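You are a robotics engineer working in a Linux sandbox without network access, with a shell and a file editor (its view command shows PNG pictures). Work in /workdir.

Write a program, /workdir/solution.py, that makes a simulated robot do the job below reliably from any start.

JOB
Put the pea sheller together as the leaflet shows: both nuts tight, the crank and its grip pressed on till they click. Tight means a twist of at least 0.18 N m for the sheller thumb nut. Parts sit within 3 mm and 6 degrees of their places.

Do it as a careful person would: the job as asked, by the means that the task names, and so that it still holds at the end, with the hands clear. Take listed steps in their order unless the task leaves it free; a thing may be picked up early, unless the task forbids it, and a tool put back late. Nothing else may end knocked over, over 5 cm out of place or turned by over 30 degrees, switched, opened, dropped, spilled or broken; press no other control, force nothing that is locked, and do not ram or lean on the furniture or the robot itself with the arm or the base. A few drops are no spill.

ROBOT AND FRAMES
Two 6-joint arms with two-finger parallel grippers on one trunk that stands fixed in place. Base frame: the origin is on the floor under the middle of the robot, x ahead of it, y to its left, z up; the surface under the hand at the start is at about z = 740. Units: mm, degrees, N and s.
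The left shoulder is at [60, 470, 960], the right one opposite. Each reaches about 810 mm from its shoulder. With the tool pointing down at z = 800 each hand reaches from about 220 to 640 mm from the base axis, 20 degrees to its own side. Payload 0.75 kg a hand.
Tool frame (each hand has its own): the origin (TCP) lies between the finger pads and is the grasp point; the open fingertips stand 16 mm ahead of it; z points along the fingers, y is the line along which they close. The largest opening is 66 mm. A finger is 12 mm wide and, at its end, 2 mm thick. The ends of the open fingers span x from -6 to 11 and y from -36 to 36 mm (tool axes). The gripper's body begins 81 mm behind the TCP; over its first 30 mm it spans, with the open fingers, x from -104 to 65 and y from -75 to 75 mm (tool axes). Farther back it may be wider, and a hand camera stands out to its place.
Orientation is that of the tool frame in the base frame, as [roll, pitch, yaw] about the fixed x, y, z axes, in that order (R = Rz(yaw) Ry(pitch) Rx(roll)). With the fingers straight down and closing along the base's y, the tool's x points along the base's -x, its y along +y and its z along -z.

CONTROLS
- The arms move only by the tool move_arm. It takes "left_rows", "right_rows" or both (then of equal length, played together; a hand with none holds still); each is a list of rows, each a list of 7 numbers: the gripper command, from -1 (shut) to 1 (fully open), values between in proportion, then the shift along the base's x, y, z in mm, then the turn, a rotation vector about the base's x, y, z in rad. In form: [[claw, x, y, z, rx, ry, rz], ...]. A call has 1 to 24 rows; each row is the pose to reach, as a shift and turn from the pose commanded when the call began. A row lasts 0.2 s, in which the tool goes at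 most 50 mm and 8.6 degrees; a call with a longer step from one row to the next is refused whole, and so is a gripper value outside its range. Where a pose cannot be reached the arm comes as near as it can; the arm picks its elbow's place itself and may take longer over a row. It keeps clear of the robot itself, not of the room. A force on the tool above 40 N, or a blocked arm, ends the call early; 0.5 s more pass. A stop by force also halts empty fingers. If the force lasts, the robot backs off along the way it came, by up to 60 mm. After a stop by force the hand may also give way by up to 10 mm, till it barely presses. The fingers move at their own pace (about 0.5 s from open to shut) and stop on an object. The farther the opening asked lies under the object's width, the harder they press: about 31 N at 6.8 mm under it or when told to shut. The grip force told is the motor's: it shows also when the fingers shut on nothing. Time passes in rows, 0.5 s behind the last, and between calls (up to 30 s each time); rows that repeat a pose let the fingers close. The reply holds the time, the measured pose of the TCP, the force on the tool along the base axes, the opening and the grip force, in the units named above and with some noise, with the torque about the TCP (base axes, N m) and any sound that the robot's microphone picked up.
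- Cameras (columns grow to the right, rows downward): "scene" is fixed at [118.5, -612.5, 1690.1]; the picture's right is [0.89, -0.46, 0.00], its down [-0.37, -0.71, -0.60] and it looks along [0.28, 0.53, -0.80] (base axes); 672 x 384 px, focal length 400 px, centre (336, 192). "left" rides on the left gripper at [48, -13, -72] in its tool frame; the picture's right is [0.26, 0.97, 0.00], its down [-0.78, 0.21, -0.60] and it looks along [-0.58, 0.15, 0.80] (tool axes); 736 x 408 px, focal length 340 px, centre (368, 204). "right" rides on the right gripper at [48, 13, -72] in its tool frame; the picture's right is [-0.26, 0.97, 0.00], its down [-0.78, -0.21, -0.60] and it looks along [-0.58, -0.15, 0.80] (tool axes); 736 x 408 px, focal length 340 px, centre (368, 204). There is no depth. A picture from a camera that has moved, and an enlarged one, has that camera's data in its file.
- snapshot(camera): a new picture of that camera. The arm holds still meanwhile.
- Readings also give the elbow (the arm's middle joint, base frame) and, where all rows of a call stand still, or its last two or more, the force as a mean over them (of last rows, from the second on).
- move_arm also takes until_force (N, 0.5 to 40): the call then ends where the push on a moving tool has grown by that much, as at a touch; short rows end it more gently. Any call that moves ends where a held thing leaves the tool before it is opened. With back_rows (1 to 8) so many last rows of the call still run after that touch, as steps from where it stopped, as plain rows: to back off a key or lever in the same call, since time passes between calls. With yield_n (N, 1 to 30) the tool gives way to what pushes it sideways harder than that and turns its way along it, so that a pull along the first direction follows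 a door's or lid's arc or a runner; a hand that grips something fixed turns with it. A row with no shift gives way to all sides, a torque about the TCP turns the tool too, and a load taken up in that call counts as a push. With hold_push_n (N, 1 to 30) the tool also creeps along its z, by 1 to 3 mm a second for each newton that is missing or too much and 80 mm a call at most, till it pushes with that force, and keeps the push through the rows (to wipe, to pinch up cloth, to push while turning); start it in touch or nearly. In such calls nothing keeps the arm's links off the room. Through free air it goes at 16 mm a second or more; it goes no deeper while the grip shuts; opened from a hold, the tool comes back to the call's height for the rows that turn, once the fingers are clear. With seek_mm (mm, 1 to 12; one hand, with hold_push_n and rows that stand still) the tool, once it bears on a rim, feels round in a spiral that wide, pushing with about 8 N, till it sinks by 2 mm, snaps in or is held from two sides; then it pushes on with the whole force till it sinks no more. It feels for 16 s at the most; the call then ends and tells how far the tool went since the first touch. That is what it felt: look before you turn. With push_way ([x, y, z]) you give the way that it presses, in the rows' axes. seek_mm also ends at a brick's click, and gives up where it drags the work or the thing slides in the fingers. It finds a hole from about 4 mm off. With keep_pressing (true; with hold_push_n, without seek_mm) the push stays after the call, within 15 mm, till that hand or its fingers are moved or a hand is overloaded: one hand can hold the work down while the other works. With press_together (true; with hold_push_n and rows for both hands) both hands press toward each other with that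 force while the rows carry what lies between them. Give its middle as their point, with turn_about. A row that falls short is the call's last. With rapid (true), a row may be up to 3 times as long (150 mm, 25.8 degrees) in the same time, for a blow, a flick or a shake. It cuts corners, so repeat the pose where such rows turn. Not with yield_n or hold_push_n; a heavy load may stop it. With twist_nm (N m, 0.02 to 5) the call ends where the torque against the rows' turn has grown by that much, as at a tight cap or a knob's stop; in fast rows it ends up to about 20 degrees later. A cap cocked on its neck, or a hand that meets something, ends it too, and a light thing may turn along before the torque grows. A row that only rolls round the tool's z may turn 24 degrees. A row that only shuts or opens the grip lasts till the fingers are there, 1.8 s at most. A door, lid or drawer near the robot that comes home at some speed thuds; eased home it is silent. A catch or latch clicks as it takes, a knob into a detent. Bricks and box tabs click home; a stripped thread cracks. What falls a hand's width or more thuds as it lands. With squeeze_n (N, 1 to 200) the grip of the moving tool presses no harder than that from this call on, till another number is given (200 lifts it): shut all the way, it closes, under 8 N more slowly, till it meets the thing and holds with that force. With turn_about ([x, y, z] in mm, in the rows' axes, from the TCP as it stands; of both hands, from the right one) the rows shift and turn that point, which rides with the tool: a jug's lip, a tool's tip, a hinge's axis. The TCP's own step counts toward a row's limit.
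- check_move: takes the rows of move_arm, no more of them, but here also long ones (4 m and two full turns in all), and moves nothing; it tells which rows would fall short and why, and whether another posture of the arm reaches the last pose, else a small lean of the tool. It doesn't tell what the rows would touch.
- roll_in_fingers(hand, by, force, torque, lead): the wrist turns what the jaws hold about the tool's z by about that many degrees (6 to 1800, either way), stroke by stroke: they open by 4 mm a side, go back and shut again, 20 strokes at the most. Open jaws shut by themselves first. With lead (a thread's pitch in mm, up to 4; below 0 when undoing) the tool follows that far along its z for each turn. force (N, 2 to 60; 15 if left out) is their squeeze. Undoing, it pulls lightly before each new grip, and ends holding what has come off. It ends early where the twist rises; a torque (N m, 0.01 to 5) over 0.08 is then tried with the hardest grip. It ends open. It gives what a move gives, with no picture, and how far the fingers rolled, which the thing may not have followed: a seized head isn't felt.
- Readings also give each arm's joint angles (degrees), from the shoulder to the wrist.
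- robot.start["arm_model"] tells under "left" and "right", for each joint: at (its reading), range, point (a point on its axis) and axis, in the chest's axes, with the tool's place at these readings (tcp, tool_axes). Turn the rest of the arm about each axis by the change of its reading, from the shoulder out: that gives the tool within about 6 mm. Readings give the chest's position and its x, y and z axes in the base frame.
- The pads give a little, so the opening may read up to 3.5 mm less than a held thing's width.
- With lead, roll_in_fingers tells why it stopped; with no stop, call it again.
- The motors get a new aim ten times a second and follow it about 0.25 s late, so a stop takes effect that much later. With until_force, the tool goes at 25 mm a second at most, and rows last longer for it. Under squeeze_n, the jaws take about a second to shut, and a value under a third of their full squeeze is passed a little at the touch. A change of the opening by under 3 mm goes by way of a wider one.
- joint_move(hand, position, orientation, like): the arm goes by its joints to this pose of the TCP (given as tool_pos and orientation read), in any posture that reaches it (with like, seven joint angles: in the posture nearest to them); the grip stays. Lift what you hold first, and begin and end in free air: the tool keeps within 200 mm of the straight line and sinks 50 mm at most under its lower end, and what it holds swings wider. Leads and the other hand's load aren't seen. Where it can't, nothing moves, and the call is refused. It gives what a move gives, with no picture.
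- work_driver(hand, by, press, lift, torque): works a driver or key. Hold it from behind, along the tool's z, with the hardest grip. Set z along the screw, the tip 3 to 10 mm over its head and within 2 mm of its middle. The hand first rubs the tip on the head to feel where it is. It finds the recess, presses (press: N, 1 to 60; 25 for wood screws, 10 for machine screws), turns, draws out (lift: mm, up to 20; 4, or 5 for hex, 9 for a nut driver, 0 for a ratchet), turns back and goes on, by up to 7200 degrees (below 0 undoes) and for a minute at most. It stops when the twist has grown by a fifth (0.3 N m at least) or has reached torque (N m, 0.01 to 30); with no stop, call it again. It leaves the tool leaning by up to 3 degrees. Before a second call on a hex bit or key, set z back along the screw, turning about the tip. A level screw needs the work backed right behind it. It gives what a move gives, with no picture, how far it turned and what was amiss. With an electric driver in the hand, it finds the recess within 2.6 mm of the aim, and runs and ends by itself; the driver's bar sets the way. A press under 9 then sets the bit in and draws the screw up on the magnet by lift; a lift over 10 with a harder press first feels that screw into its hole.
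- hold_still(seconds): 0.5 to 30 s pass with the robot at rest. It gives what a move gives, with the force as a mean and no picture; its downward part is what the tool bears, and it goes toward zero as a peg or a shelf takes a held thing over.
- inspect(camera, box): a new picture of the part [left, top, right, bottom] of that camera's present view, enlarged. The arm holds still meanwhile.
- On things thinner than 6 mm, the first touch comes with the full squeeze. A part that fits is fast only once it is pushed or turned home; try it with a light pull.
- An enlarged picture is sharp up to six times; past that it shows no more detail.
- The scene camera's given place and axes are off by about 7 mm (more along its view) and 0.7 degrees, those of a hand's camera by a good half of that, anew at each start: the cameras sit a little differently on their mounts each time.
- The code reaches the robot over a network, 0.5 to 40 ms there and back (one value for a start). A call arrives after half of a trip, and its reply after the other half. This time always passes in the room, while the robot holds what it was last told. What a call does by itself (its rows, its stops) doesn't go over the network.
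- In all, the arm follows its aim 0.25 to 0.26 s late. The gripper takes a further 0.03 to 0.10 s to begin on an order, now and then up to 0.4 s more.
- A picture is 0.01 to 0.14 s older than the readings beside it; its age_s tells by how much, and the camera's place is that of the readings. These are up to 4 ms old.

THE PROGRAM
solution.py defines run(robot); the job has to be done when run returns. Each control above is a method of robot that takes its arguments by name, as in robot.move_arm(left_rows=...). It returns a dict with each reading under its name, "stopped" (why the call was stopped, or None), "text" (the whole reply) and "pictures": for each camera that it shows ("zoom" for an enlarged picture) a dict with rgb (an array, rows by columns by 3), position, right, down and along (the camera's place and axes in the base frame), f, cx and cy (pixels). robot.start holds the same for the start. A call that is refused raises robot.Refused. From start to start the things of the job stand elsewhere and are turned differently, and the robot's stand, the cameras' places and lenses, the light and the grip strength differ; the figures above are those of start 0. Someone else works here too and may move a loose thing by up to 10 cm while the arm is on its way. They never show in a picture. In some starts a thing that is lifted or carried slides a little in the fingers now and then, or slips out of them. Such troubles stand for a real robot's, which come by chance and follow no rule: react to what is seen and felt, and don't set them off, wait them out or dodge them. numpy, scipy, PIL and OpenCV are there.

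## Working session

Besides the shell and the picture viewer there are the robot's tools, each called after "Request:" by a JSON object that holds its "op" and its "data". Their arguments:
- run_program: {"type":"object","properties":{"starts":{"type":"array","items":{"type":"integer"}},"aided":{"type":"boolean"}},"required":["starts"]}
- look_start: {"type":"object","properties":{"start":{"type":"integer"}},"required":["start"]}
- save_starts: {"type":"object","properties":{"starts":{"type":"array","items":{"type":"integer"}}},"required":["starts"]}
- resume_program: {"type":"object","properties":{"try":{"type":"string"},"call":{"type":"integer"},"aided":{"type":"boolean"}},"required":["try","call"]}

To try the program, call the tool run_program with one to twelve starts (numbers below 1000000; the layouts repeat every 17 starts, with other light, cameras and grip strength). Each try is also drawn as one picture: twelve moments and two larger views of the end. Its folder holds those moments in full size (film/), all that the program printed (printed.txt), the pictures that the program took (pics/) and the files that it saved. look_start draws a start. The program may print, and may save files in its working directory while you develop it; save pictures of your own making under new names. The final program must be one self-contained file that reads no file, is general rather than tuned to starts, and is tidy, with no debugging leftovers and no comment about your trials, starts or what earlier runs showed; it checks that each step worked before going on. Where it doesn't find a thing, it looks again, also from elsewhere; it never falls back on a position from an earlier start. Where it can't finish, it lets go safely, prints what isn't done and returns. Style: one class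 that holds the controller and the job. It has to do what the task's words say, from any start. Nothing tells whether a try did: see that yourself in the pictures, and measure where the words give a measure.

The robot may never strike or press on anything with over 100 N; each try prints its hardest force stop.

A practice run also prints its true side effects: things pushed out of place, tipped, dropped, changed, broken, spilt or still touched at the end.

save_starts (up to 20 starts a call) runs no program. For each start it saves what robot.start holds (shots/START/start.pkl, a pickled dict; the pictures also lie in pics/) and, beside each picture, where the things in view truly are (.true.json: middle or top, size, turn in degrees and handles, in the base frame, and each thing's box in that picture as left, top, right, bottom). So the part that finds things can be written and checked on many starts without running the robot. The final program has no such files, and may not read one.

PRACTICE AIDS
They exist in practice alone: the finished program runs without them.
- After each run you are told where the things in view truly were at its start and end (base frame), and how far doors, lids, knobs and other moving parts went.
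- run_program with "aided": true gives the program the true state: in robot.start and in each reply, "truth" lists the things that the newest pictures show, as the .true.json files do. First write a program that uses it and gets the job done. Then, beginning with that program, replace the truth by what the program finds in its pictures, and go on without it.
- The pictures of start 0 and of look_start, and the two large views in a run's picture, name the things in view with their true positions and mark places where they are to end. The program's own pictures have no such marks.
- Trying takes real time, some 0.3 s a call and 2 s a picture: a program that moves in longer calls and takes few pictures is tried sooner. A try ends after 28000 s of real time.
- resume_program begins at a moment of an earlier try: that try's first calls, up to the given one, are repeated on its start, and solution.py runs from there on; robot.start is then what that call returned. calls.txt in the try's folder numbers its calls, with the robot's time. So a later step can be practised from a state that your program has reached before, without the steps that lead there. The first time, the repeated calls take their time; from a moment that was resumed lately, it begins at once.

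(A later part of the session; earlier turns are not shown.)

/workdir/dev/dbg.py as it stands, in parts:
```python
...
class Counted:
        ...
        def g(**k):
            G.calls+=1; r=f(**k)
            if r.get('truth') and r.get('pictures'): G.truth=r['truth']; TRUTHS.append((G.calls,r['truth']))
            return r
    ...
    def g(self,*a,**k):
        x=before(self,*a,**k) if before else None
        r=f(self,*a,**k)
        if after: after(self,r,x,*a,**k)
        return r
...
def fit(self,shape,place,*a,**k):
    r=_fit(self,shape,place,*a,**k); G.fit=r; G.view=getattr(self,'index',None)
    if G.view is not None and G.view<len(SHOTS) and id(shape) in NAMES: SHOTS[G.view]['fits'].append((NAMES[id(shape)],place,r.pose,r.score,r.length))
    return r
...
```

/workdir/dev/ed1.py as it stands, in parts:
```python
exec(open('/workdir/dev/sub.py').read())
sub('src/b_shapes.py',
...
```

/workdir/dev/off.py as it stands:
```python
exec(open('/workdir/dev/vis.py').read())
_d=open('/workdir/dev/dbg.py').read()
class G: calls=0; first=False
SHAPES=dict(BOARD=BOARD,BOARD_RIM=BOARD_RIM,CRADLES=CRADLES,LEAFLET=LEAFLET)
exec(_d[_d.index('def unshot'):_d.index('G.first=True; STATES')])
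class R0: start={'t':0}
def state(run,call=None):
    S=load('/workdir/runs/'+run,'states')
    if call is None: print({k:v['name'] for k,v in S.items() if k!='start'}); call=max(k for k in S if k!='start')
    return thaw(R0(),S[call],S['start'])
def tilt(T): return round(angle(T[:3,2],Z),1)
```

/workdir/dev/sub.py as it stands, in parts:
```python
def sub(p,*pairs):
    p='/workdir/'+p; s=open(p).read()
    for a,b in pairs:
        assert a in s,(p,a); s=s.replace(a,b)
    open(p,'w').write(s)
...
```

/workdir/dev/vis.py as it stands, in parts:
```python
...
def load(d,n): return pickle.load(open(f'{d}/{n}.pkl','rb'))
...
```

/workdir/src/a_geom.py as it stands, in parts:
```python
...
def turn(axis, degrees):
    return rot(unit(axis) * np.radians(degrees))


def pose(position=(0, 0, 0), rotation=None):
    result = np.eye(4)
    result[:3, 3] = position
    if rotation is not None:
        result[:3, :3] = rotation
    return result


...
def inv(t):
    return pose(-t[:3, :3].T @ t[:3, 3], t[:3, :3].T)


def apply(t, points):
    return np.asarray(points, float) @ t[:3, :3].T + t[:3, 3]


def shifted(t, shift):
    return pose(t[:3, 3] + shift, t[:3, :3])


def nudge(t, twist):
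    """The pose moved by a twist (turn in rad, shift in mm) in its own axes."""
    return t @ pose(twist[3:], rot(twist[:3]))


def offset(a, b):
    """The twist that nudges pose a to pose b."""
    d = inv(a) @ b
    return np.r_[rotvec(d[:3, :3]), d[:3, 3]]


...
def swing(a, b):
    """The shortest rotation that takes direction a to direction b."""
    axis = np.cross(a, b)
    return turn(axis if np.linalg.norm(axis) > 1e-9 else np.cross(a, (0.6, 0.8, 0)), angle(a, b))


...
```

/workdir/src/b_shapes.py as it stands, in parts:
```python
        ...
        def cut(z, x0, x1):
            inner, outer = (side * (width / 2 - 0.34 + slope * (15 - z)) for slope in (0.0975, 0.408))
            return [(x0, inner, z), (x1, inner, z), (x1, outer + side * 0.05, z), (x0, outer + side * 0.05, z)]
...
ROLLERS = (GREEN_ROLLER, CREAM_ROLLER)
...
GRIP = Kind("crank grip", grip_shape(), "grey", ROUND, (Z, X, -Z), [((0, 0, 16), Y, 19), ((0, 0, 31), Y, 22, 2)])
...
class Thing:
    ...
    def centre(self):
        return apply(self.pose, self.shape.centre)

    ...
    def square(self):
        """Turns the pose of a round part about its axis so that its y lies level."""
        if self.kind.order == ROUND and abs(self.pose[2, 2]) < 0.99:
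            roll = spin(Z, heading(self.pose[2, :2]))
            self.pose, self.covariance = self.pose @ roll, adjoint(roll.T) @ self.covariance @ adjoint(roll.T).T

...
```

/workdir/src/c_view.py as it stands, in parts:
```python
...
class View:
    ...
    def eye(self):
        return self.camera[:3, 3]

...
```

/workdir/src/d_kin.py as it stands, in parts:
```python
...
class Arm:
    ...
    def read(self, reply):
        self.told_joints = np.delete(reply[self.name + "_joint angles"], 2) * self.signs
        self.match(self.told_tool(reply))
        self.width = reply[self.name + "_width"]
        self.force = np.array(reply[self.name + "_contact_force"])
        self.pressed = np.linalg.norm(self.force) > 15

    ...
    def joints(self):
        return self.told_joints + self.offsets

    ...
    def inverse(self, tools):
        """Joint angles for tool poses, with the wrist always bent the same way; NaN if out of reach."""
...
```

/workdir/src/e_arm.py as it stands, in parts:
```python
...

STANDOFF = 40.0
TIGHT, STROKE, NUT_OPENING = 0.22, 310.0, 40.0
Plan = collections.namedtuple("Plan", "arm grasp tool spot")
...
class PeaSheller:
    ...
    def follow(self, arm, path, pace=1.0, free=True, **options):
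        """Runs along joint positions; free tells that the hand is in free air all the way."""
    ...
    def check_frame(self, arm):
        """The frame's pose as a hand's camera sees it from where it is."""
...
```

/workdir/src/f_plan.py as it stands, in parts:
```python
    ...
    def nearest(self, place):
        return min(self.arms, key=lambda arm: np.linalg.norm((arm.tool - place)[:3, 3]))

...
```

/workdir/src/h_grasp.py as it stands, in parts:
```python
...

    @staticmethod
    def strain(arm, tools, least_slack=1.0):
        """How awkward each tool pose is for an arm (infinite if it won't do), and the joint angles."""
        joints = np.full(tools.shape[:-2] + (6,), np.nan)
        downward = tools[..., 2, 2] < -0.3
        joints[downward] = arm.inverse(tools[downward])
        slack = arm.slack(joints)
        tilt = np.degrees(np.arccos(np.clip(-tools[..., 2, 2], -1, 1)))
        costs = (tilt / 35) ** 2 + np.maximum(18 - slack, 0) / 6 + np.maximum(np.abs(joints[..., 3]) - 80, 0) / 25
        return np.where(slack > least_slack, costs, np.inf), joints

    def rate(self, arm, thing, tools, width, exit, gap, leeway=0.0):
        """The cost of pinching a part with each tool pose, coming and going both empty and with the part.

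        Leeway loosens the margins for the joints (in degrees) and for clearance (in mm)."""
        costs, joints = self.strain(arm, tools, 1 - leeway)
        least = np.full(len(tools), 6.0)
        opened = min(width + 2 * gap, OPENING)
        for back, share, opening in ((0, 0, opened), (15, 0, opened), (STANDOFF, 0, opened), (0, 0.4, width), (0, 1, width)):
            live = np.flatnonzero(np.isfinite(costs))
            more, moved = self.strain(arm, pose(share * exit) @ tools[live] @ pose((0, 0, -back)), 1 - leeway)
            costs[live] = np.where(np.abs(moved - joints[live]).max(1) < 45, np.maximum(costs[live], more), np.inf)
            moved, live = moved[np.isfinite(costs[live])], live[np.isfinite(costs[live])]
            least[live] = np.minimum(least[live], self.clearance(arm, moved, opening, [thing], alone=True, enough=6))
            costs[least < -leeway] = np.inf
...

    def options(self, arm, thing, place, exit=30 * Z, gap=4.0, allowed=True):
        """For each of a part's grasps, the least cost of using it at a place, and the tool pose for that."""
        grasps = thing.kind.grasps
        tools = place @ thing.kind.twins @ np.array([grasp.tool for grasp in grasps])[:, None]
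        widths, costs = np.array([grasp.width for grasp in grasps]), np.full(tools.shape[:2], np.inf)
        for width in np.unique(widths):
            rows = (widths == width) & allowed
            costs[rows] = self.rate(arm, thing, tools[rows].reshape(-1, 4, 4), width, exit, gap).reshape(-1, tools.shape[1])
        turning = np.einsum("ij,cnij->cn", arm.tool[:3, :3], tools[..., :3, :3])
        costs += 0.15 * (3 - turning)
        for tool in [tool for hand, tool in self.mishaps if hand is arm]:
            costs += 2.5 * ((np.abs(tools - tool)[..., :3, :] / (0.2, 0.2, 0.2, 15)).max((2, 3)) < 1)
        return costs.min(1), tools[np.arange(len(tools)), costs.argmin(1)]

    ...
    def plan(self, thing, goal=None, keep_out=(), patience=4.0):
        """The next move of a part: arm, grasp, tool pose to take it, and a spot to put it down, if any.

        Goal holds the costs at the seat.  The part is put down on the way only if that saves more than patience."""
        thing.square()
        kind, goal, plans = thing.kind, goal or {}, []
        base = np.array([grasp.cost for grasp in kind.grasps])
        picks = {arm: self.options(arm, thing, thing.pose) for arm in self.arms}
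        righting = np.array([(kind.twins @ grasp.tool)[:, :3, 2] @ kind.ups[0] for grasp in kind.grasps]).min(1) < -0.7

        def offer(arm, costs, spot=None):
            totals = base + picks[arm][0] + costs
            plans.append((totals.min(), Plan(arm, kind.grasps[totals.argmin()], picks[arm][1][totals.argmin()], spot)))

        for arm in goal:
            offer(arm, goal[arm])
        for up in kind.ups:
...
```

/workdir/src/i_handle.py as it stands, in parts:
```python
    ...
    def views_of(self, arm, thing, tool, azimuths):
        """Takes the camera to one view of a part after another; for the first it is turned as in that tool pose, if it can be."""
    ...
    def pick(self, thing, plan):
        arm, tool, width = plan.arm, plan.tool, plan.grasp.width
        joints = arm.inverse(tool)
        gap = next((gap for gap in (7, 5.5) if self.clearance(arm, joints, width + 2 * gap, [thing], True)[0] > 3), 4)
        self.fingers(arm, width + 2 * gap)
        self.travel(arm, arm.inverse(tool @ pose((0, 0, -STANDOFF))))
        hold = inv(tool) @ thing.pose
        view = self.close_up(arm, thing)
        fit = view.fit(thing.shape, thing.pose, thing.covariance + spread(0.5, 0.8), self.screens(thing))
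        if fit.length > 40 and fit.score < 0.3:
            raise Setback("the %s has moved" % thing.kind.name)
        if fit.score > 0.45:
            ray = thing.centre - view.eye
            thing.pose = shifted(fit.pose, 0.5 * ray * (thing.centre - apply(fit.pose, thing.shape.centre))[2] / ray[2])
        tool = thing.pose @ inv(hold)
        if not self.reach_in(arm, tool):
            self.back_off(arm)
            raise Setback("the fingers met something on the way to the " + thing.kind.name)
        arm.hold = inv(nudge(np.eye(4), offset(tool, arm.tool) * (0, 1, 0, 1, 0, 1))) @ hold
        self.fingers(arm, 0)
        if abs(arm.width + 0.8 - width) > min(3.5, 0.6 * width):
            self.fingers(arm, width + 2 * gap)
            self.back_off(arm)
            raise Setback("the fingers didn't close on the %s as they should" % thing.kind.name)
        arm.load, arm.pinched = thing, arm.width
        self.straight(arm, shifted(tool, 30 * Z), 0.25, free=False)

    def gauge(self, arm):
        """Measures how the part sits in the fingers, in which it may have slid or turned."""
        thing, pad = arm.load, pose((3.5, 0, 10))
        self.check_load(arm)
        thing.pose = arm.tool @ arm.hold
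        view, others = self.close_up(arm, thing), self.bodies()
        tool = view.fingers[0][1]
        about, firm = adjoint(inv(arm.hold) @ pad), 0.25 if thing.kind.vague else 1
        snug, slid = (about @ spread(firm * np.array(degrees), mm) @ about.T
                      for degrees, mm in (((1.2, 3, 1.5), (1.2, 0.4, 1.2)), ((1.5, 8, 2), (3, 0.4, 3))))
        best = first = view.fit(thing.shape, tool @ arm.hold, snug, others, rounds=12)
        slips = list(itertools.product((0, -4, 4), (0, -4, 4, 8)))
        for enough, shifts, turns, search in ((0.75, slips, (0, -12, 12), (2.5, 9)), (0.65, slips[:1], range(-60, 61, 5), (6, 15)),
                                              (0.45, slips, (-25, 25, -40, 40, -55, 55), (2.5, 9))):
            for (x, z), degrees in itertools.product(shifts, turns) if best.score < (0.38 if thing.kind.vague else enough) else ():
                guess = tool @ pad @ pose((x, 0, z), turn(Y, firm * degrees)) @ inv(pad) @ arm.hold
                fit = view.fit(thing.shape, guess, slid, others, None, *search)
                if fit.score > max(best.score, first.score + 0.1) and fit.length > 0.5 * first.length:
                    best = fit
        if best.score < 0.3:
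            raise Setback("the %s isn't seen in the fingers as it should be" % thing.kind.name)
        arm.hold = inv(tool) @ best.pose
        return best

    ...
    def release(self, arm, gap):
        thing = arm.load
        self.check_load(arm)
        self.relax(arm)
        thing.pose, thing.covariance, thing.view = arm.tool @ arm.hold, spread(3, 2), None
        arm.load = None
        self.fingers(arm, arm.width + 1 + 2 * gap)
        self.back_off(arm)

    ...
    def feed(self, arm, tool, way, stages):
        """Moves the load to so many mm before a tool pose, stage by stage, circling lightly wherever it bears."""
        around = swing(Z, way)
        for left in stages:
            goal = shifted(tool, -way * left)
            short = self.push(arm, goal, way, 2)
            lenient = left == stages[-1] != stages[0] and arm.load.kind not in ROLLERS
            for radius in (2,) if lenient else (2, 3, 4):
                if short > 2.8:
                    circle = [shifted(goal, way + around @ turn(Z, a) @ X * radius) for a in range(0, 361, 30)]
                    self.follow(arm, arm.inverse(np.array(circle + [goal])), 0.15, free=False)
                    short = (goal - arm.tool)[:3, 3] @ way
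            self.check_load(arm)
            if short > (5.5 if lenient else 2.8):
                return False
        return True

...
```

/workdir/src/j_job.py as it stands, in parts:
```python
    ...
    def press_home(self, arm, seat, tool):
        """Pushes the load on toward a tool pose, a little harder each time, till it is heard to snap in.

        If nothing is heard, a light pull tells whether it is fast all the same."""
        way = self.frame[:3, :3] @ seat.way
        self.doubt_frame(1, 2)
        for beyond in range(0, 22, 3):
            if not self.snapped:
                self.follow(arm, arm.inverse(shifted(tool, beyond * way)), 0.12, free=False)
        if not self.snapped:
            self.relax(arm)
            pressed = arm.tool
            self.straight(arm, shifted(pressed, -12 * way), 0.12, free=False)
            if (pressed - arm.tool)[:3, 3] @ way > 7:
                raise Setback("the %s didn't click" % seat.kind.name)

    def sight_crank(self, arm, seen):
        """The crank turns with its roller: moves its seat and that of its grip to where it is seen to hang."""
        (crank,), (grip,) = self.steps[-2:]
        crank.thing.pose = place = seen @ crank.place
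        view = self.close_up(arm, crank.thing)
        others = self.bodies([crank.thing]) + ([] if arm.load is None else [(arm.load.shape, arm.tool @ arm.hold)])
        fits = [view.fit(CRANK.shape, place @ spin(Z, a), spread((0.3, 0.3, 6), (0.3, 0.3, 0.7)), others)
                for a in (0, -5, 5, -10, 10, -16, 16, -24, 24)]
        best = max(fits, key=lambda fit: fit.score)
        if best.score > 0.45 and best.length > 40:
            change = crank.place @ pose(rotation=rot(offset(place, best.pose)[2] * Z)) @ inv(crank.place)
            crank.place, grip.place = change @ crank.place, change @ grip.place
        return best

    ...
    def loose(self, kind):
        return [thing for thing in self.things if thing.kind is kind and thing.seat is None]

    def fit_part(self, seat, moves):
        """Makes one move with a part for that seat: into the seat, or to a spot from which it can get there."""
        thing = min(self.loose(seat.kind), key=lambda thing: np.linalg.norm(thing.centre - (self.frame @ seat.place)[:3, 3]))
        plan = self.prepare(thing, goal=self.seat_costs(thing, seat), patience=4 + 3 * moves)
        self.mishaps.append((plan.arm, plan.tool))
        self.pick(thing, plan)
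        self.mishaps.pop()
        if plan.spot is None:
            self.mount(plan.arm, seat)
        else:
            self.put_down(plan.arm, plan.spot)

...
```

```bash
cd /workdir && cat > /tmp/t4.py <<'EOF'
import json,glob,numpy as np
for s in range(17):
    T={}
    for f in glob.glob('shots/%d/**/*.true.json'%s,recursive=True):
        d=json.load(open(f)); d=d.get('things',d) if isinstance(d,dict) else d
        for t in d: T[t['name']]=t
    far=[]
    for n,t in T.items():
        c=t.get('centre') or t.get('top')
        if c is None: continue
        r=min(np.hypot(c[0]-60,c[1]-q*470) for q in (1,-1))
        if r>620 and c[2]>740 and c[2]<800: far.append((n,[round(x) for x in c],round(r)))
    print(s,len(T),far)
print(list(T))
EOF
python3 /tmp/t4.py; grep -v "   sight" runs/027_start25/o.txt | grep -A6 "thumb nut left at \[66\|block left at \[7" | cut -c1-200 | head -40; python3 -c "
import pickle
s=pickle.load(open('/workdir/shots/8/start.pkl','rb')); print([ (j['at'],j['range']) for j in s['arm_model']['left']['joints']] if 'joints' in s['arm_model']['left'] else s['arm_model']['left'])"
```

```text
0 11 [('yellow hull catcher', [557, 61, 755], 644)]
1 11 [('sheller thumb nut', [689, 390, 748], 634)]
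2 12 []
3 11 [('bronze bearing fork', [677, 385, 764], 623)]
4 12 []
5 11 []
6 11 []
7 11 []
8 11 [('sheller thumb nut', [668, 90, 748], 717)]
9 11 [('bronze bearing fork', [664, 141, 764], 688)]
10 11 [('tin pod guide', [615, -180, 763], 626)]
11 11 []
12 13 []
13 11 []
14 11 [('tin pod guide', [615, -80, 763], 678)]
15 11 []
16 11 []
['sheller frame', 'bronze bearing fork', 'black pressure block', 'roller spring', 'tin pod guide', 'white pea catcher', 'yellow hull catcher', 'green drive roller', 'cream top roller', 'blue bridge plate', 'sheller thumb nut']
[623 848s] prepare pressure block left at [737.4 278.9 752. ] moved [ 2.8 -0.4 -0.3] tilt 0.7 m 0.68 w 7 way [-0.6  0.4 -0.7] spot [366.7 205.6 749. ] v 222
[633 863s] pick width 5.5 fit 0.58 280.8 [ 0.5 -0.1 -0.6] hold-nom [-0.   0.  -0.  -1.4  0.  -0.1]
[634 863s] gauge 0.8 91 d [-1.2 16.4  1.  -5.9 -0.   4.2] w 5.5 v 224
[636 870s] gauge 0.77 90 d [ 0.  -0.1 -0.1 -0.1 -0.1 -0.2] w 5.5 v 225
[637 871s]   settle True [-1.   0.5 -0.9] [ 0.  -0.5 -0.2] n 0
[644 882s] prepare pressure block left at [362.4 203.1 761.2] moved [-3.5 -2.9  1.7] tilt 0.7 m 0.79 w 20 way [ 0.   0.5 -0.9] spot None v 226
[654 893s] pick width 19.0 fit 0.67 302.4 [-0.1  0.  -0.5] hold-nom [-0.  -0.6 -0.  -0.7  0.   0.2]
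--
[973 1318s] prepare thumb nut left at [666.4  89.8 748.1] moved [-1.6 -0.3 -0.3] tilt 1.3 m 0.63 w 26.6 way [-0.7  0.  -0.7] spot None v 280
[974 1322s] !! move_arm ['stops so far: 1, the hardest at 40 N']
[975 1325s] !! move_arm ['stops so far: 1, the hardest at 40 N']
[976 1328s] !! move_arm ['stops so far: 1, the hardest at 40 N']
[978 1330s] !! move_arm ['stops so far: 1, the hardest at 40 N']
[979 1331s] !! move_arm ['stops so far: 1, the hardest at 40 N']
[980 1332s] !! move_arm ['stops so far: 1, the hardest at 40 N']
{'at': [56.04, 36.36, 0.0, 52.28, 0.05, 92.23, 55.86], 'range': [[-175.0, 175.0], [-104.0, 70.0], [0.0, 0.0], [2.0, 178.0], [-175.0, 175.0], [-105.0, 126.0], [-175.0, 175.0]], 'point': [[60.0, 470.0, -48.1], [60.0, 470.0, 0.0], [60.0, 470.0, 0.0], [186.1, 282.7, 206.3], [297.8, 116.9, 211.0], [353.7, 33.9, 213.4], [352.7, 35.2, 108.7]], 'axis': [[0.0, 0.0, -1.0], [0.8295, 0.5586, 0.0], [0.0, 0.0, 0.0], [0.8295, 0.5586, 0.0], [-0.5584, 0.8292, -0.0237], [0.8295, 0.5586, -0.0009], [0.0092, -0.0122, 0.9999]], 'slides': [False, False, False, False, False, False, False], 'tcp': [351.9, 36.4, 13.7], 'tool_axes': [[-1.0, 0.0024, 0.0085], [0.0025, 0.9999, 0.0121], [-0.0084, 0.0122, -0.9999]]}
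```

```bash
cd /workdir && cp -r src bak/src_0645 && cat dev/sub.py && sed -n 1,110p src/a_geom.py && grep -n "3.5, 0, 10" src/*.py | cut -c1-140
```

```text
def sub(p,*pairs):
    p='/workdir/'+p; s=open(p).read()
    for a,b in pairs:
        assert a in s,(p,a); s=s.replace(a,b)
    open(p,'w').write(s)
def cut(p,a,b,new):
    p='/workdir/'+p; s=open(p).read(); i=s.index(a); k=s.index(b,i+1) if b else len(s); open(p,'w').write(s[:i]+new+s[k:])
"""Assembles the pea sheller with two arms, guided by the hand cameras.

The parts are described as solids.  Their poses are measured by fitting the
solids' edges to the pictures, and every part is set against the frame as the
same camera sees it, so the arms' own errors drop out.
"""
import collections
import functools
import itertools

import cv2
import numpy as np
from scipy.linalg import block_diag
from scipy.ndimage import minimum_filter1d
from scipy.spatial import ConvexHull
from scipy.spatial.transform import Rotation

X, Y, Z = np.eye(3)


# ---------------------------------------------------------------- rigid motions

def unit(v):
    v = np.asarray(v, float)
    return v / np.maximum(np.linalg.norm(v, axis=-1, keepdims=True), 1e-12)


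def rot(vector):
    return cv2.Rodrigues(np.asarray(vector, float))[0]


def rotvec(matrix):
    return Rotation.from_matrix(matrix).as_rotvec()


def turn(axis, degrees):
    return rot(unit(axis) * np.radians(degrees))


def pose(position=(0, 0, 0), rotation=None):
    result = np.eye(4)
    result[:3, 3] = position
    if rotation is not None:
        result[:3, :3] = rotation
    return result


def spin(axis, degrees):
    return pose(rotation=turn(axis, degrees))


def inv(t):
    return pose(-t[:3, :3].T @ t[:3, 3], t[:3, :3].T)


def apply(t, points):
    return np.asarray(points, float) @ t[:3, :3].T + t[:3, 3]


def shifted(t, shift):
    return pose(t[:3, 3] + shift, t[:3, :3])


def nudge(t, twist):
    """The pose moved by a twist (turn in rad, shift in mm) in its own axes."""
    return t @ pose(twist[3:], rot(twist[:3]))


def offset(a, b):
    """The twist that nudges pose a to pose b."""
    d = inv(a) @ b
    return np.r_[rotvec(d[:3, :3]), d[:3, 3]]


def skew(v):
    return np.array([[0, -v[2], v[1]], [v[2], 0, -v[0]], [-v[1], v[0], 0.]])


def adjoint(t):
    """Takes a twist in the axes of t to the axes in which t is given."""
    r = t[:3, :3]
    return np.block([[r, np.zeros((3, 3))], [skew(t[:3, 3]) @ r, r]])


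def angle(a, b):
    return float(np.degrees(np.arccos(np.clip(unit(a) @ unit(b), -1, 1))))


def swing(a, b):
    """The shortest rotation that takes direction a to direction b."""
    axis = np.cross(a, b)
    return turn(axis if np.linalg.norm(axis) > 1e-9 else np.cross(a, (0.6, 0.8, 0)), angle(a, b))


def heading(v):
    return float(np.degrees(np.arctan2(v[1], v[0])))


def orthonormal(m):
    u, _, vt = np.linalg.svd(m)
    return u @ vt


def clipped(corners, heights):
    """Points that span what is left of a convex solid where heights, given at its corners, are above zero."""
    kept = heights > 0
    share = heights[kept, None] / (heights[kept, None] - heights[~kept])
    cuts = corners[kept, None] + share[..., None] * (corners[~kept] - corners[kept, None])
    return np.vstack([corners[kept], cuts.reshape(-1, 3)])

src/b_shapes.py:125:Pinch = collections.namedtuple("Pinch", "point axis width cost pads", defaults=(0.0, ((3.5, 0, 10), (3.5, 0, 12.5))))
src/b_shapes.py:194:              [((0, 0, 11), Y, 13.4, 0, ((3.5, 0, 10), (3.5, 0, 12.5), (3.5, 0, 14)))], reversible=True, vague=True)
src/i_handle.py:86:        thing, pad = arm.load, pose((3.5, 0, 10))
src/j_job.py:33:            tools[-1][:, :3, :3], tools[-1][:, :3, 3] = rotations, frames[:, :3] @ np.r_[pin, 1] - rotations @ (3.5, 0, 10)
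src/j_job.py:90:            meant, reached = ([apply(tool, (3.5, 0, 10)) for tool in tools]
```

```bash
cd /workdir && cat > /tmp/e1.py <<'EOF'
exec(open('/workdir/dev/sub.py').read())
sub('src/b_shapes.py',('''Pinch = collections.namedtuple(''','''PAD = pose((3.5, 0, 10))
Pinch = collections.namedtuple('''))
sub('src/j_job.py',('rotations @ (3.5, 0, 10)','rotations @ PAD[:3, 3]'),('apply(tool, (3.5, 0, 10))','(tool @ PAD)[:3, 3]'))
sub('src/i_handle.py',('thing, pad = arm.load, pose((3.5, 0, 10))','thing = arm.load'),('inv(arm.hold) @ pad)','inv(arm.hold) @ PAD)'),
 ('tool @ pad @ pose((x, 0, z), turn(Y, firm * degrees)) @ inv(pad)','tool @ PAD @ pose((x, 0, z), turn(Y, firm * degrees)) @ inv(PAD)'),
 ('''        arm.hold = inv(nudge(np.eye(4), offset(tool, arm.tool) * (0, 1, 0, 1, 0, 1))) @ hold
''','''        across = max((hold @ thing.kind.twins @ plan.grasp.tool)[:, :3, 1], key=lambda axis: axis[1])
        squared = PAD @ pose(rotation=swing(across, Y)) @ inv(PAD) @ hold
        arm.hold = inv(nudge(np.eye(4), offset(tool, arm.tool) * (0, 1, 0, 1, 0, 1))) @ squared
'''))
sub('src/h_grasp.py',('''        costs = (tilt / 35) ** 2 + np.maximum(18 - slack, 0) / 6 + np.maximum(np.abs(joints[..., 3]) - 80, 0) / 25
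''','''        costs = ((tilt / 35) ** 2 + np.maximum(18 - slack, 0) / 6 + 3 * np.maximum(1 - slack, 0)
                 + np.maximum(np.abs(joints[..., 3]) - 80, 0) / 25)
'''))
cut('src/h_grasp.py','    def options(','        turning =','''    @staticmethod
    def askew(tools):
        """Variants of tool poses for a part that is hard to reach, and their costs.

        They are tilted a little, pinch nearer the fingertips, or are turned so that the part swings round as they shut."""
        variants, costs = [], []
        for yaw, tilt, back in itertools.product((0, -7, 7, -14, 14), (0, -5, 5), (0, 2)):
            pads = tools @ PAD
            pads[..., :3, :3] = turn(Z, yaw) @ pads[..., :3, :3] @ turn(Y, tilt)
            variants.append(pads @ pose((0, 0, -back)) @ inv(PAD))
            costs.append(abs(yaw) / 7 + abs(tilt) / 10 + back / 2)
        return np.concatenate(variants, 1), np.repeat(costs, tools.shape[1])

    def options(self, arm, thing, place, exit=30 * Z, gap=4.0, allowed=True, hard=False):
        """For each of a part's grasps, the least cost of using it at a place, and the tool pose for that."""
        grasps = thing.kind.grasps
        tools = place @ thing.kind.twins @ np.array([grasp.tool for grasp in grasps])[:, None]
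        tools, extra = self.askew(tools) if hard else (tools, 0)
        widths, costs = np.array([grasp.width for grasp in grasps]), np.full(tools.shape[:2], np.inf)
        for width in np.unique(widths):
            rows = (widths == width) & allowed
            rated = self.rate(arm, thing, tools[rows].reshape(-1, 4, 4), width, exit, gap, 1.5 * hard)
            costs[rows] = rated.reshape(-1, tools.shape[1]) + extra
''')
sub('src/h_grasp.py',('''        picks = {arm: self.options(arm, thing, thing.pose) for arm in self.arms}
''','''        for hard in (False, True):
            picks = {arm: self.options(arm, thing, thing.pose, hard=hard) for arm in self.arms}
            if min((base + costs).min() for costs, _ in picks.values()) < HARD:
                break
'''))
sub('src/e_arm.py',('STANDOFF = 40.0\n','STANDOFF, HARD = 40.0, 7.0\n'))
EOF
python3 /tmp/e1.py && python3 build.py && cat dev/vis.py | head -20; cat > /tmp/t5.py <<'EOF'
exec(open('/workdir/dev/off.py').read())
import time,glob
# pick costs for every loose part in surveyed states: plain and hard
for d in sorted(glob.glob('/workdir/runs/030_start*')):
    run=d.split('/')[-1]; S=load(d,'states'); k=[k for k in S if k!='start' and S[k]['name']=='white pea catcher'][0]
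    j=state(run,k); out=[]
    for th in j.things:
        th.square(); base=np.array([g.cost for g in th.kind.grasps])
        c=min((base+j.options(a,th,th.pose)[0]).min() for a in j.arms)
        if c>5:
            t=time.time(); h=min((base+j.options(a,th,th.pose,hard=True)[0]).min() for a in j.arms)
            out.append('%s %s %.1f -> %.1f (%.1fs)'%(th.kind.name,th.centre[:2].round(),c,h,time.time()-t))
    print(run,out,flush=True)
EOF
python3 /tmp/t5.py
```

```text
2362 lines
import os; os.environ['OMP_NUM_THREADS']='1'
import pickle,sys,json,glob,time
for _f in sorted(glob.glob('/workdir/src/*.py'))[:1]: pass
exec(compile(''.join(open(f).read() for f in sorted(glob.glob('/workdir/src/*.py'))),'/workdir/solution.py','exec'))
np.set_printoptions(precision=2,suppress=True,linewidth=170)
from PIL import Image
def campose(p): return pose(p['position'],orthonormal(np.array([p['right'],p['down'],p['along']]).T))
def mkview(p): return View(p,campose(p))
def draw(v,items,others=(),sc=1,flip=True,crop=None,txt=None,gain=1):
    im=cv2.resize(np.clip(v.rgb*float(gain),0,255).astype(np.uint8),None,fx=sc,fy=sc,interpolation=cv2.INTER_CUBIC if sc>=1 else cv2.INTER_AREA).copy()
    cols=[(255,0,0),(0,255,0),(255,255,0),(255,0,255),(0,255,255)]
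    for k,(s,T) in enumerate(items):
        P,t,w,_=v.visible(s,T,[o for o in list(others)+list(items) if o[1] is not T],most=5000,fingers=False)
        for u in v.project(apply(T,P)): cv2.circle(im,tuple((((u+.5)*sc-.5)*16).astype(int)),12,cols[k%5],-1,cv2.LINE_AA,4)
    if crop is not None:
        s,T=items[0]; c=(v.project(apply(T,s.centre))*sc).astype(int); im=cv2.getRectSubPix(im,crop,(float(np.clip(c[0],crop[0]/2,max(crop[0]/2,im.shape[1]-crop[0]/2))),float(np.clip(c[1],crop[1]/2,max(crop[1]/2,im.shape[0]-crop[1]/2)))))
    if flip: im=im[::-1,::-1].copy()
    if txt: cv2.putText(im,txt,(3,14),0,0.5,(255,255,255),1,cv2.LINE_AA)
    return im
def sheet(ims,nc,out='/workdir/v/a.png'):
030_start42 ['pressure block [735. 278.] inf -> 8.9 (0.2s)', 'thumb nut [664.  85.] inf -> 7.0 (0.3s)', 'spring [595. 120.] 9.2 -> 6.2 (3.6s)']
030_start43 ['bearing fork [671. 141.] inf -> 5.0 (0.6s)']
030_start44 ['bearing fork [740. 390.] 5.2 -> 5.2 (0.6s)']
030_start45 []
030_start47 []
030_start48 []
030_start49 []
030_start50 []
030_start51 []
030_start52 []
030_start53 []
030_start63 []
```

```bash
cd /workdir && for d in runs/027_start* runs/028_start* runs/030_start*; do grep -H -B3 "SETBACK.*\(left the fingers\|isn't seen\)" $d/o.txt | grep -v "   sight" | cut -c6-210 | grep "SETBACK\|heard"; done | head -70
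```

```text
027_start18/o.txt:[259 332s] SETBACK the bearing fork has left the fingers v 117 ['install', 'fit_part', 'mount', 'insert', 'gauge', 'check_load']
027_start27/o.txt:[507 609s] SETBACK the bearing fork has left the fingers v 268 ['install', 'fit_part', 'mount', 'insert', 'gauge', 'check_load']
028_start34/o.txt:[436 543s] SETBACK the green roller isn't seen in the fingers as it should be v 206 ['install', 'fit_part', 'mount', 'insert', 'gauge']
```

```bash
cd /workdir && cat dev/stat.py; python3 dev/stat.py 030; for s in 44 49; do grep -v "   sight" runs/030_start$s/o.txt | sed -n '/=====.*yellow/,/=====.*bearing/p' | cut -c1-200 | head -60; done
```

```text
import re,glob,sys,collections
D=collections.defaultdict(lambda:[0,0,[]]); 
for f in sorted(sum((glob.glob('/workdir/runs/%s_start*/o.txt'%r) for r in sys.argv[1:]),[])):
    kind=None; L=open(f).read().split('\n'); first=True
    for i,l in enumerate(L):
        m=re.match(r'===== \[.*?\] (.*) cpu',l)
        if m and m[1] not in('setback','route'): kind=m[1]; first=True
        if '] feed ' in l and first:
            first=False; D[kind][0]+=1
            if 'False' in l:
                D[kind][1]+=1; g=next((x for x in L[i:] if 'gauge' in x),'')
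                D[kind][2].append(f.split('/')[-2].replace('_start',':')+' '+l.split('False')[1].split('] [')[0]+'] '+g.split('gauge')[-1][:52])
for k,(n,b,w) in D.items():
    print(k,n,b)
    for x in w: print('     ',x)
white pea catcher 12 0
yellow hull catcher 12 3
      030:44  [ 0.9 -0.7  3.6]  0.43 395 d [ 0.  -0.5 -0.   0.1  0.  -0.2] w 1.7 v 
      030:45  [4.7 1.5 5.6]  0.68 428 d [-0.   0.8  0.1  0.1 -0.  -0. ] w 1.7 v 
      030:49  [1.5 1.8 3. ]  0.64 450 d [-0.   0.1  0.1  0.  -0.1 -0.1] w 1.7 v 
bearing fork 24 1
      030:53  [ 0.1  1.3 61.3]  0.79 430 d [-0.5 -7.2  1.1  2.4 -0.5 -4.1] w 18.9 v
green roller 12 0
cream roller 12 0
pressure block 24 0
spring 24 0
pod guide 24 0
bridge 12 1
      030:49  [ 0.1 -0.2 23.4]  0.68 272 d [ 0.6 -0.1 -0.6 -0.9 -0.1  0.3] w 11.7 v
thumb nut 23 0
crank 11 3
      030:43  [15.5  3.  -2. ]  0.67 205 d [ 0.2  1.2  0.  -0.5 -0.  -0.5] w 22.0 v
      030:49  [17.3  4.8 -5.2]  0.64 364 d [-0.3 -1.5 -0.2  0.1 -0.  -0.1] w 22.1 v
      030:51  [15.6 -4.2 -1. ]  0.69 210 d [-0.5  1.3  0.4 -0.1  0.1 -0.2] w 22.3 v
crank grip 11 0
===== [296 342s] yellow hull catcher cpu 109 wall 805
[300 350s] prepare yellow hull catcher right at [ 466.2 -156.7  763.9] moved [-0.3  1.7 -0.4] tilt 0.3 m 0.81 w 2.8 way [ 0.   0.5 -0.9] spot None v 170
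[308 359s] pick width 1.7 fit 0.47 612.5 [-0.4 -0.3 -0.1] hold-nom [-0.  -0.1  0.  -0.   0.  -0.7]
[309 359s] gauge 0.47 400 d [ 0.8 -1.   0.4 -0.8 -0.1  0.9] w 1.7 v 172
[312 366s] gauge 0.43 392 d [ 0.1 -0.  -0.1  0.1  0.1 -0.5] w 1.7 v 174
[315 371s]   settle True [ 0.4 -0.  -0.5] [-0.2  0.1 -0. ] n 2
[320 386s] feed False [ 0.9 -0.7  3.6] [-0.2 -0.3  0. ] calls 5
[323 390s] withdraw calls 3
[325 390s] gauge 0.43 395 d [ 0.  -0.5 -0.   0.1  0.  -0.2] w 1.7 v 176
[331 399s]   settle True [ 0.4 -0.   0.7] [-0. -0. -0.] n 5
[336 411s] feed False [ 0.4 -0.2  3.2] [-0.2 -0.4  0.1] calls 5
[339 415s] withdraw calls 3
[341 415s] gauge 0.45 395 d [ 0.  -0.4  0.  -0.  -0.  -0. ] w 1.7 v 178
[348 425s]   settle True [-0.2 -0.1  0.7] [-0.1  0.1  0.1] n 6
[353 442s] feed False [ 0.  -0.1  2.7] [ 0.  -0.3  0.1] calls 5
[356 446s] withdraw calls 3
[358 446s] gauge 0.58 208 d [ 2.3 71.5  5.3  5.8 -2.1  6.4] w 1.7 v 180
[358 446s] withdraw calls 0
[358 446s] SETBACK as it is held, the yellow hull catcher can't be set down there v 180 ['install', 'fit_part', 'mount', 'insert', 'easiest']
===== [358 446s] setback cpu 124 wall 964
[359 446s] gauge 0.6 210 d [ 0.3  0.1  0.3  0.2 -0.5 -0.2] w 1.7 v 181
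[360 446s] gauge 0.7 175 d [-1.9  8.3  0.2  1.6 -0.5  8.7] w 1.7 v 182
[361 446s] gauge 0.71 175 d [-0.2 -0.4 -0.1 -0.3 -0.2  0.3] w 1.7 v 183
[362 446s] gauge 0.73 178 d [-0.  -0.2 -0.  -0.1 -0.   0.1] w 1.7 v 184
[365 460s] gauge 0.59 188 d [ 0.7 -6.1 -0.6  1.9  0.2  0.1] w 1.7 v 185
[366 463s]   settle True [ 0.4 -0.7  1.8] [-0.3 -0.1  0. ] n 0
[373 472s] SETBACK no grasp reaches the yellow hull catcher v 186 ['install', 'fit_part', 'prepare', 'plan']
===== [373 472s] setback cpu 132 wall 1013
[386 482s] prepare yellow hull catcher right at [393.1 -53.8 755. ] moved [ 0.3  0.8 -0.3] tilt 0.0 m 0.85 w 2.8 way [ 0.  0. -1.] spot None v 195
[394 490s] pick width 1.9 fit 0.88 407.5 [-0.  -0.4 -0.4] hold-nom [ 0.  -0.6  0.   0.3  0.   1. ]
[395 490s] gauge 0.78 218 d [-0.3 -0.3  0.3 -0.  -0.4  0.4] w 1.9 v 197
[399 504s] gauge 0.75 220 d [ 0.6  0.4 -0.3 -0.   0.2 -0.3] w 1.9 v 199
[405 509s]   settle True [-0.1 -0.7 -0.8] [-0.3  0.2 -0.1] n 5
[407 512s] feed True [ 2.1 -0.6  1.5] [-0.3  0.6 -0.1] calls 2
[413 517s] misfit yellow hull catcher 0.82 585 [ 0.2  0.1 -0.4 -0.2 -0.3  0.9]  v 201
===== [413 517s] bearing fork cpu 143 wall 1098
===== [197 213s] yellow hull catcher cpu 112 wall 644
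[200 219s] prepare yellow hull catcher left at [ 412.8 -106.4  763.8] moved [ 1.8 -0.  -0.1] tilt 0.1 m 0.77 w 2.8 way [ 0.  -0.5 -0.9] spot None v 147
[207 226s] pick width 2.1 fit 0.65 742.5 [ 0.4  1.5 -0.3] hold-nom [-0.  -0.3 -0.  -0.1  0.  -1. ]
[208 226s] gauge 0.6 510 d [ 0.4 -0.4  0.1  0.7  0.4 -0.2] w 2.1 v 149
[208 226s] withdraw calls 0
[208 226s] SETBACK as it is held, the yellow hull catcher can't be set down there v 149 ['install', 'fit_part', 'mount', 'insert', 'bring', 'easiest']
===== [208 226s] setback cpu 116 wall 665
[209 226s] gauge 0.6 505 d [ 0.2 -0.   0.  -0.1  0.1  0.1] w 2.1 v 150
[210 226s] gauge 0.61 505 d [ 0.1  0.   0.  -0.   0.1  0. ] w 2.1 v 151
[212 236s] gauge 0.59 505 d [-0.2 -0.1 -0.  -0.2 -0.1  0.4] w 2.1 v 152
[213 239s]   settle True [ 0.4  0.3 -1.2] [-0.  -0.2  0.3] n 0
[222 252s] prepare yellow hull catcher left at [383.1  19.9 755.2] moved [-1.5 -0.5  0.3] tilt 0.4 m 0.75 w 2.8 way [ 0.  0. -1.] spot None v 154
[229 259s] pick width 1.7 fit 0.66 642.5 [-1.2  0.9 -0.8] hold-nom [-0.  -0.1 -0.  -0.   0.  -0.3]
[230 259s] gauge 0.69 455 d [-0.1  0.8 -0.2 -0.1  0.1 -2.2] w 1.7 v 156
[234 277s] gauge 0.65 450 d [ 0.5  0.3 -0.1 -0.2 -0.1 -0.4] w 1.7 v 158
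[238 281s]   settle True [-0.3 -0.2 -0.4] [0.3 0.2 0. ] n 3
[243 295s] feed False [1.5 1.8 3. ] [ 0.3  0.2 -0.1] calls 5
[246 298s] withdraw calls 3
[248 298s] gauge 0.64 450 d [-0.   0.1  0.1  0.  -0.1 -0.1] w 1.7 v 160
[251 303s]   settle True [-0.3  0.4 -0. ] [ 0.  -0.1 -0. ] n 2
[256 316s] feed False [0.2 0.7 3. ] [0.1 0.2 0. ] calls 5
[260 320s] withdraw calls 4
[262 320s] gauge 0.64 448 d [-0.  0.  0.  0. -0. -0.] w 1.7 v 162
[264 324s]   settle True [-0.1 -0.3 -1.1] [-0.2 -0.1 -0. ] n 1
[269 338s] feed False [0.1 0.9 2.9] [0.2 0.1 0.3] calls 5
[272 341s] withdraw calls 3
[274 341s] gauge 0.64 450 d [-0.   0.5 -0.  -0.  -0.  -0.1] w 1.7 v 164
[276 345s]   settle True [-0.1  0.3  0.7] [ 0.2  0.1 -0. ] n 1
[281 358s] feed False [ 1.  -0.5  2.6] [ 0.4 -0.1  0. ] calls 5
[284 362s] withdraw calls 3
[286 362s] gauge 0.64 448 d [-0.   0.5  0.  -0.  -0.  -0.1] w 1.7 v 166
[289 366s]   settle True [0.1 0.4 0.7] [0.1 0.3 0.1] n 2
[294 381s] feed False [0.5 0.2 2.4] [ 0.2 -0.  -0.3] calls 5
[297 384s] withdraw calls 3
[297 384s] withdraw calls 0
[297 384s] SETBACK the yellow hull catcher won't go into its seat v 166 ['install', 'fit_part', 'mount', 'insert']
===== [297 384s] setback cpu 143 wall 915
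[298 384s] gauge 0.65 448 d [ 0.1  0.4  0.  -0.  -0.  -0.1] w 1.7 v 167
[299 384s] gauge 0.64 448 d [ 0.  0. -0.  0. -0.  0.] w 1.7 v 168
[301 399s] gauge 0.59 452 d [-0.2 -0.4 -0.1 -0.1  0.2  0.6] w 1.7 v 169
[303 402s]   settle True [0.1 0.4 1.2] [-0.2  0.1 -0.2] n 1
[313 414s] prepare yellow hull catcher left at [535.  222.7 755. ] moved [ 1.6  2.  -0.3] tilt 0.5 m 0.83 w 2.8 way [ 0.  0. -1.] spot None v 171
[321 423s] pick width 1.7 fit 0.62 492.5 [-0.1 -1.  -0.3] hold-nom [ 0.  -0.1 -0.  -0.2  0.  -0.2]
[322 423s] gauge 0.67 308 d [-0.3  0.1 -0.2  0.7  0.  -0.7] w 1.7 v 173
[325 432s] gauge 0.63 310 d [-0.8  0.5 -0.2  0.4 -0.2 -0.7] w 1.7 v 175
[332 439s]   settle True [ 0.8  0.5 -0.1] [0.1 0.1 0.2] n 6
[334 441s] feed True [0.3 1.7 2. ] [-0.2 -0.1  0.1] calls 2
[340 446s] misfit yellow hull catcher 0.48 560 [ 3.8 -2.1 -0.2  0.3  0.6  2.3]  v 177
[343 447s] misfit yellow hull catcher 0.57 435 [ 5.7  0.4 -0.   1.1  2.5 -3.8]  v 179
[346 450s] misfit yellow hull catcher 0.72 640 [ 0.2  0.5 -0.   0.6  1.   2.5]  v 181
===== [346 450s] bearing fork cpu 165 wall 1035
```

```bash
cd /workdir && ls runs/030_start49; cat runs/030_start49/printed.txt | tail -5; cat > /tmp/e2.py <<'EOF'
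exec(open('/workdir/dev/sub.py').read())
sub('src/j_job.py',
('''            if not self.snapped:
                self.follow(arm, arm.inverse(shifted(tool, beyond * way)), 0.12, free=False)
''','''            if not self.snapped and (arm.tool - tool)[:3, 3] @ way < 9:
                self.follow(arm, arm.inverse(shifted(tool, beyond * way)), 0.12, free=False)
'''),
('''                for a in (0, -5, 5, -10, 10, -16, 16, -24, 24)]
        best = max(fits, key=lambda fit: fit.score)
''','''                for a in (0, -5, 5, -10, 10, -16, 16, -24, 24, -32, 32)]
        best = max(fits, key=lambda fit: (fit.score - 0.3) * fit.length)
'''),
('''        thing = min(self.loose(seat.kind), key=lambda thing: np.linalg.norm(thing.centre - (self.frame @ seat.place)[:3, 3]))
''','''        thing = min(self.loose(seat.kind), key=lambda thing: np.linalg.norm(thing.centre - (self.frame @ seat.place)[:3, 3]))
        if seat.kind is GRIP and moves:
            arm = self.nearest(self.frame)
            for _ in self.views_of(arm, self.steps[-2][0].thing, arm.tool, ()):
                self.sight_crank(arm, self.check_frame(arm))
'''))
sub('src/i_handle.py',
('''            lenient = left == stages[-1] != stages[0] and arm.load.kind not in ROLLERS
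            for radius in (2,) if lenient else (2, 3, 4):
''','''            last = left == stages[-1] and arm.load.kind not in ROLLERS
            radii, enough = ((2,), 5.5) if last and len(stages) > 1 else ((2, 3, 4), 4.4 if last else 2.8)
            for radius in radii:
'''),('''            if short > (5.5 if lenient else 2.8):
''','''            if short > enough:
'''))
EOF
python3 /tmp/e2.py
```

```text
calls.txt
film
film.png
moves.pkl
o.txt
pics
printed.txt
shots.pkl
solution.py
states.pkl
truths.pkl
setback: the pod guide has moved
setback: the pod guide has moved
setback: the fingers met something on the way to the bridge
setback: the bridge won't go into its seat
The pea sheller is put together.
```

```bash
cd /workdir && grep -v "   sight" runs/030_start49/o.txt | sed -n '/=====.*pod guide/,/=====.*thumb/p' | cut -c1-200 | head -90
```

```text
===== [591 768s] pod guide cpu 227 wall 1595
[594 772s] prepare pod guide left at [566.8 118.5 746.9] moved [ 5.  -1.2 -7.7] tilt 0.6 m 0.71 w 2.8 way [ 0.  -0.3 -1. ] spot None v 240
[597 776s] SETBACK the pod guide has moved v 241 ['install', 'fit_part', 'pick']
===== [597 776s] setback cpu 228 wall 1607
[602 782s] prepare pod guide left at [563.8 121.1 754. ] moved [-3.   2.7  7. ] tilt 0.7 m 0.71 w 2.8 way [ 0.  0. -1.] spot None v 243
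[610 794s] pick width 2.0 fit 0.67 802.0 [-0.6 -1.6  0.1] hold-nom [ 0.  -0.1  0.   0.5  0.  -1. ]
[611 794s] gauge 0.6 634 d [-0.5 -0.3 -0.3 -1.1  0.1 -1.3] w 2.0 v 245
[615 803s] gauge 0.62 577 d [-0.1 -0.  -0.  -0.1  0.  -0.1] w 2.0 v 247
[620 810s]   settle True [ 0.2  0.  -0. ] [0.1 0.  0.2] n 4
[626 817s] feed True [0.4 0.3 0.9] [-0.1  0.2 -0.1] calls 6
[632 822s] misfit pod guide 0.52 705 [-0.2 -0.3  0.1  0.4 -0.1  1. ]  v 249
===== [632 822s] pod guide cpu 239 wall 1712
[635 833s] prepare pod guide right at [ 558.6 -128.5  764.1] moved [ 1.6  0.8 -3.4] tilt 0.4 m 0.72 w 50 way [ 0.   0.3 -1. ] spot [322.4  17.4 739.8] v 250
[638 841s] SETBACK the pod guide has moved v 251 ['install', 'fit_part', 'pick']
===== [638 841s] setback cpu 244 wall 1741
[643 850s] prepare pod guide right at [ 559.9 -130.6  763.3] moved [ 1.3 -2.1 -0.7] tilt 0.5 m 0.82 w 50 way [ 0.   0.5 -0.9] spot [325.8  37.  739.8] v 253
[653 862s] pick width 49.0 fit 0.67 839.0 [ 0.3 -1.  -1.5] hold-nom [ 0.  -0.3 -0.   0.2  0.  -0.5]
[654 862s] gauge 0.71 576 d [ 0.5 -0.1  0.1  2.2 -0.2  1.6] w 49.0 v 255
[657 875s] gauge 0.7 562 d [ 0.  -0.3 -0.  -0.1 -0.1  0.1] w 49.0 v 256
[659 878s]   settle True [ 0.9 -0.3 -1.8] [ 0.1 -0.3  0.1] n 1
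[668 891s] prepare pod guide left at [323.6  41.  754.3] moved [-3.   2.8  0.2] tilt 0.4 m 0.65 w 2.8 way [ 0.  0. -1.] spot None v 257
[676 902s] pick width 1.9 fit 0.65 842.0 [ 1.1  1.8 -0.5] hold-nom [-0.   0.3  0.   0.   0.  -0.8]
[677 902s] gauge 0.6 624 d [-0.2  0.1 -0.2 -1.   0.1 -1.7] w 1.9 v 259
[681 914s] gauge 0.62 634 d [-0.3  0.6  0.   0.1 -0.2  0.1] w 1.9 v 261
[687 922s]   settle True [-0.2  0.1  0.8] [-0.3  0.   0.1] n 5
[691 926s] feed True [0.4 0.7 0.9] [-0.3  0.   0. ] calls 4
[697 931s] misfit pod guide 0.68 735 [ 0.3 -0.  -0.   0.7  0.   1.8]  v 263
===== [697 931s] bridge cpu 264 wall 1909
[701 942s] prepare bridge right at [ 464.1 -370.7  752.1] moved [ 1.1 -4.  -3.8] tilt 3.8 m 0.86 w 12 way [-0.7  0.  -0.7] spot None v 264
[711 951s]   settle False [0.5 3.3 4.3] [ 0.1  0.1 -0.3] n 5
[712 952s] SETBACK the fingers met something on the way to the bridge v 265 ['install', 'fit_part', 'pick']
===== [712 952s] setback cpu 265 wall 1938
[720 967s] prepare bridge right at [ 467.2 -374.5  757.9] moved [ 4.6 -3.8  6.2] tilt 4.2 m 0.84 w 12 way [-0.7  0.  -0.7] spot None v 267
[731 977s] pick width 11.4 fit 0.7 428.75 [-1.   1.4 -1.2] hold-nom [ 0.   0.3 -0.   0.  -0.  -0.6]
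[732 977s] gauge 0.74 268 d [ 0.9  0.9 -0.7  0.9  0.1  2.5] w 11.4 v 269
[735 983s] gauge 0.68 268 d [ 0.2 -0.8  0.1 -0.6 -0.1  0.7] w 11.5 v 271
[742 990s]   settle False [ 1.2 -1.  -4.3] [-0.1  0.6  0. ] n 6
[750 1014s] feed False [ 0.1 -0.2 23.4] [ 0.2 -0.5 -0.6] calls 8
[755 1020s] withdraw calls 5
[757 1020s] gauge 0.68 272 d [ 0.6 -0.1 -0.6 -0.9 -0.1  0.3] w 11.7 v 273
[761 1024s]   settle True [ 0.5 -0.4  0. ] [-0.1  0.4  0. ] n 3
[769 1047s] feed False [ 0.1  0.2 23.8] [ 0.3 -0.7 -0.2] calls 8
[775 1056s] withdraw calls 6
[777 1056s] gauge 0.68 275 d [-0.   0.2 -0.  -0.4  0.  -0.1] w 11.7 v 275
[783 1063s]   settle True [ 0.3 -0.6 -0.9] [-0.   0.  -0.1] n 5
[791 1085s] feed False [ 0.7 -0.  24.1] [ 0.3 -0.5 -0.2] calls 8
[795 1089s] withdraw calls 4
[797 1089s] gauge 0.73 285 d [-0.2  0.   0.  -1.6  0.   1.1] w 11.8 v 277
[804 1097s]   settle True [-0.1  0.6  0.2] [0.2 0.  0.3] n 6
[812 1119s] feed False [-0.1  0.4 24.2] [ 0.1 -0.6 -0.2] calls 8
[815 1122s] withdraw calls 3
[817 1122s] gauge 0.75 290 d [ 0.1  0.3  0.1 -0.4 -0.1  0.1] w 11.6 v 279
[824 1129s]   settle True [-0.2  0.4  1.1] [ 0.   0.1 -0.1] n 6
[832 1151s] feed False [-1.2  0.6 24. ] [ 0.  -0.5  0. ] calls 8
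[835 1155s] withdraw calls 3
[835 1155s] withdraw calls 0
[835 1155s] SETBACK the bridge won't go into its seat v 279 ['install', 'fit_part', 'mount', 'insert']
===== [835 1155s] setback cpu 274 wall 2529
[836 1155s] gauge 0.74 288 d [ 0.   0.1  0.1 -0.2  0.  -0.1] w 11.6 v 280
[837 1155s] gauge 0.74 288 d [-0.  0.  0.  0. -0. -0.] w 11.6 v 281
[840 1164s] gauge 0.7 288 d [-0.1  0.3  0.2  0.1  0.1 -0.1] w 11.6 v 282
[842 1166s]   settle True [-0.1  0.  -0.2] [ 0.3 -0.1  0.6] n 1
[852 1184s] prepare bridge left at [400.2  30.7 751.7] moved [-2.9  0.7  0.6] tilt 0.0 m 0.72 w 12 way [ 0.3  0.  -1. ] spot None v 284
[865 1197s] pick width 11.1 fit 0.71 247.5 [ 1.9  2.3 -0.5] hold-nom [ 0.   0.5 -0.   0.1  0.   2. ]
[866 1197s] gauge 0.76 179 d [-0.9  0.3 -0.2 -0.2 -0.1 -1. ] w 11.1 v 286
[869 1203s] gauge 0.75 180 d [ 0.3  0.8 -0.   0.2  0.1 -0.4] w 11.1 v 288
[874 1207s]   settle True [ 0.3  0.4 -0.6] [0.3 0.2 0.1] n 4
[879 1212s] feed True [0.4 1.  0.6] [ 0.5  0.1 -0.1] calls 5
[885 1216s] misfit bridge 0.75 546 [ 1.  -0.5  0.3  0.6  0.7  0.5]  v 290
===== [885 1216s] thumb nut cpu 280 wall 2632
```

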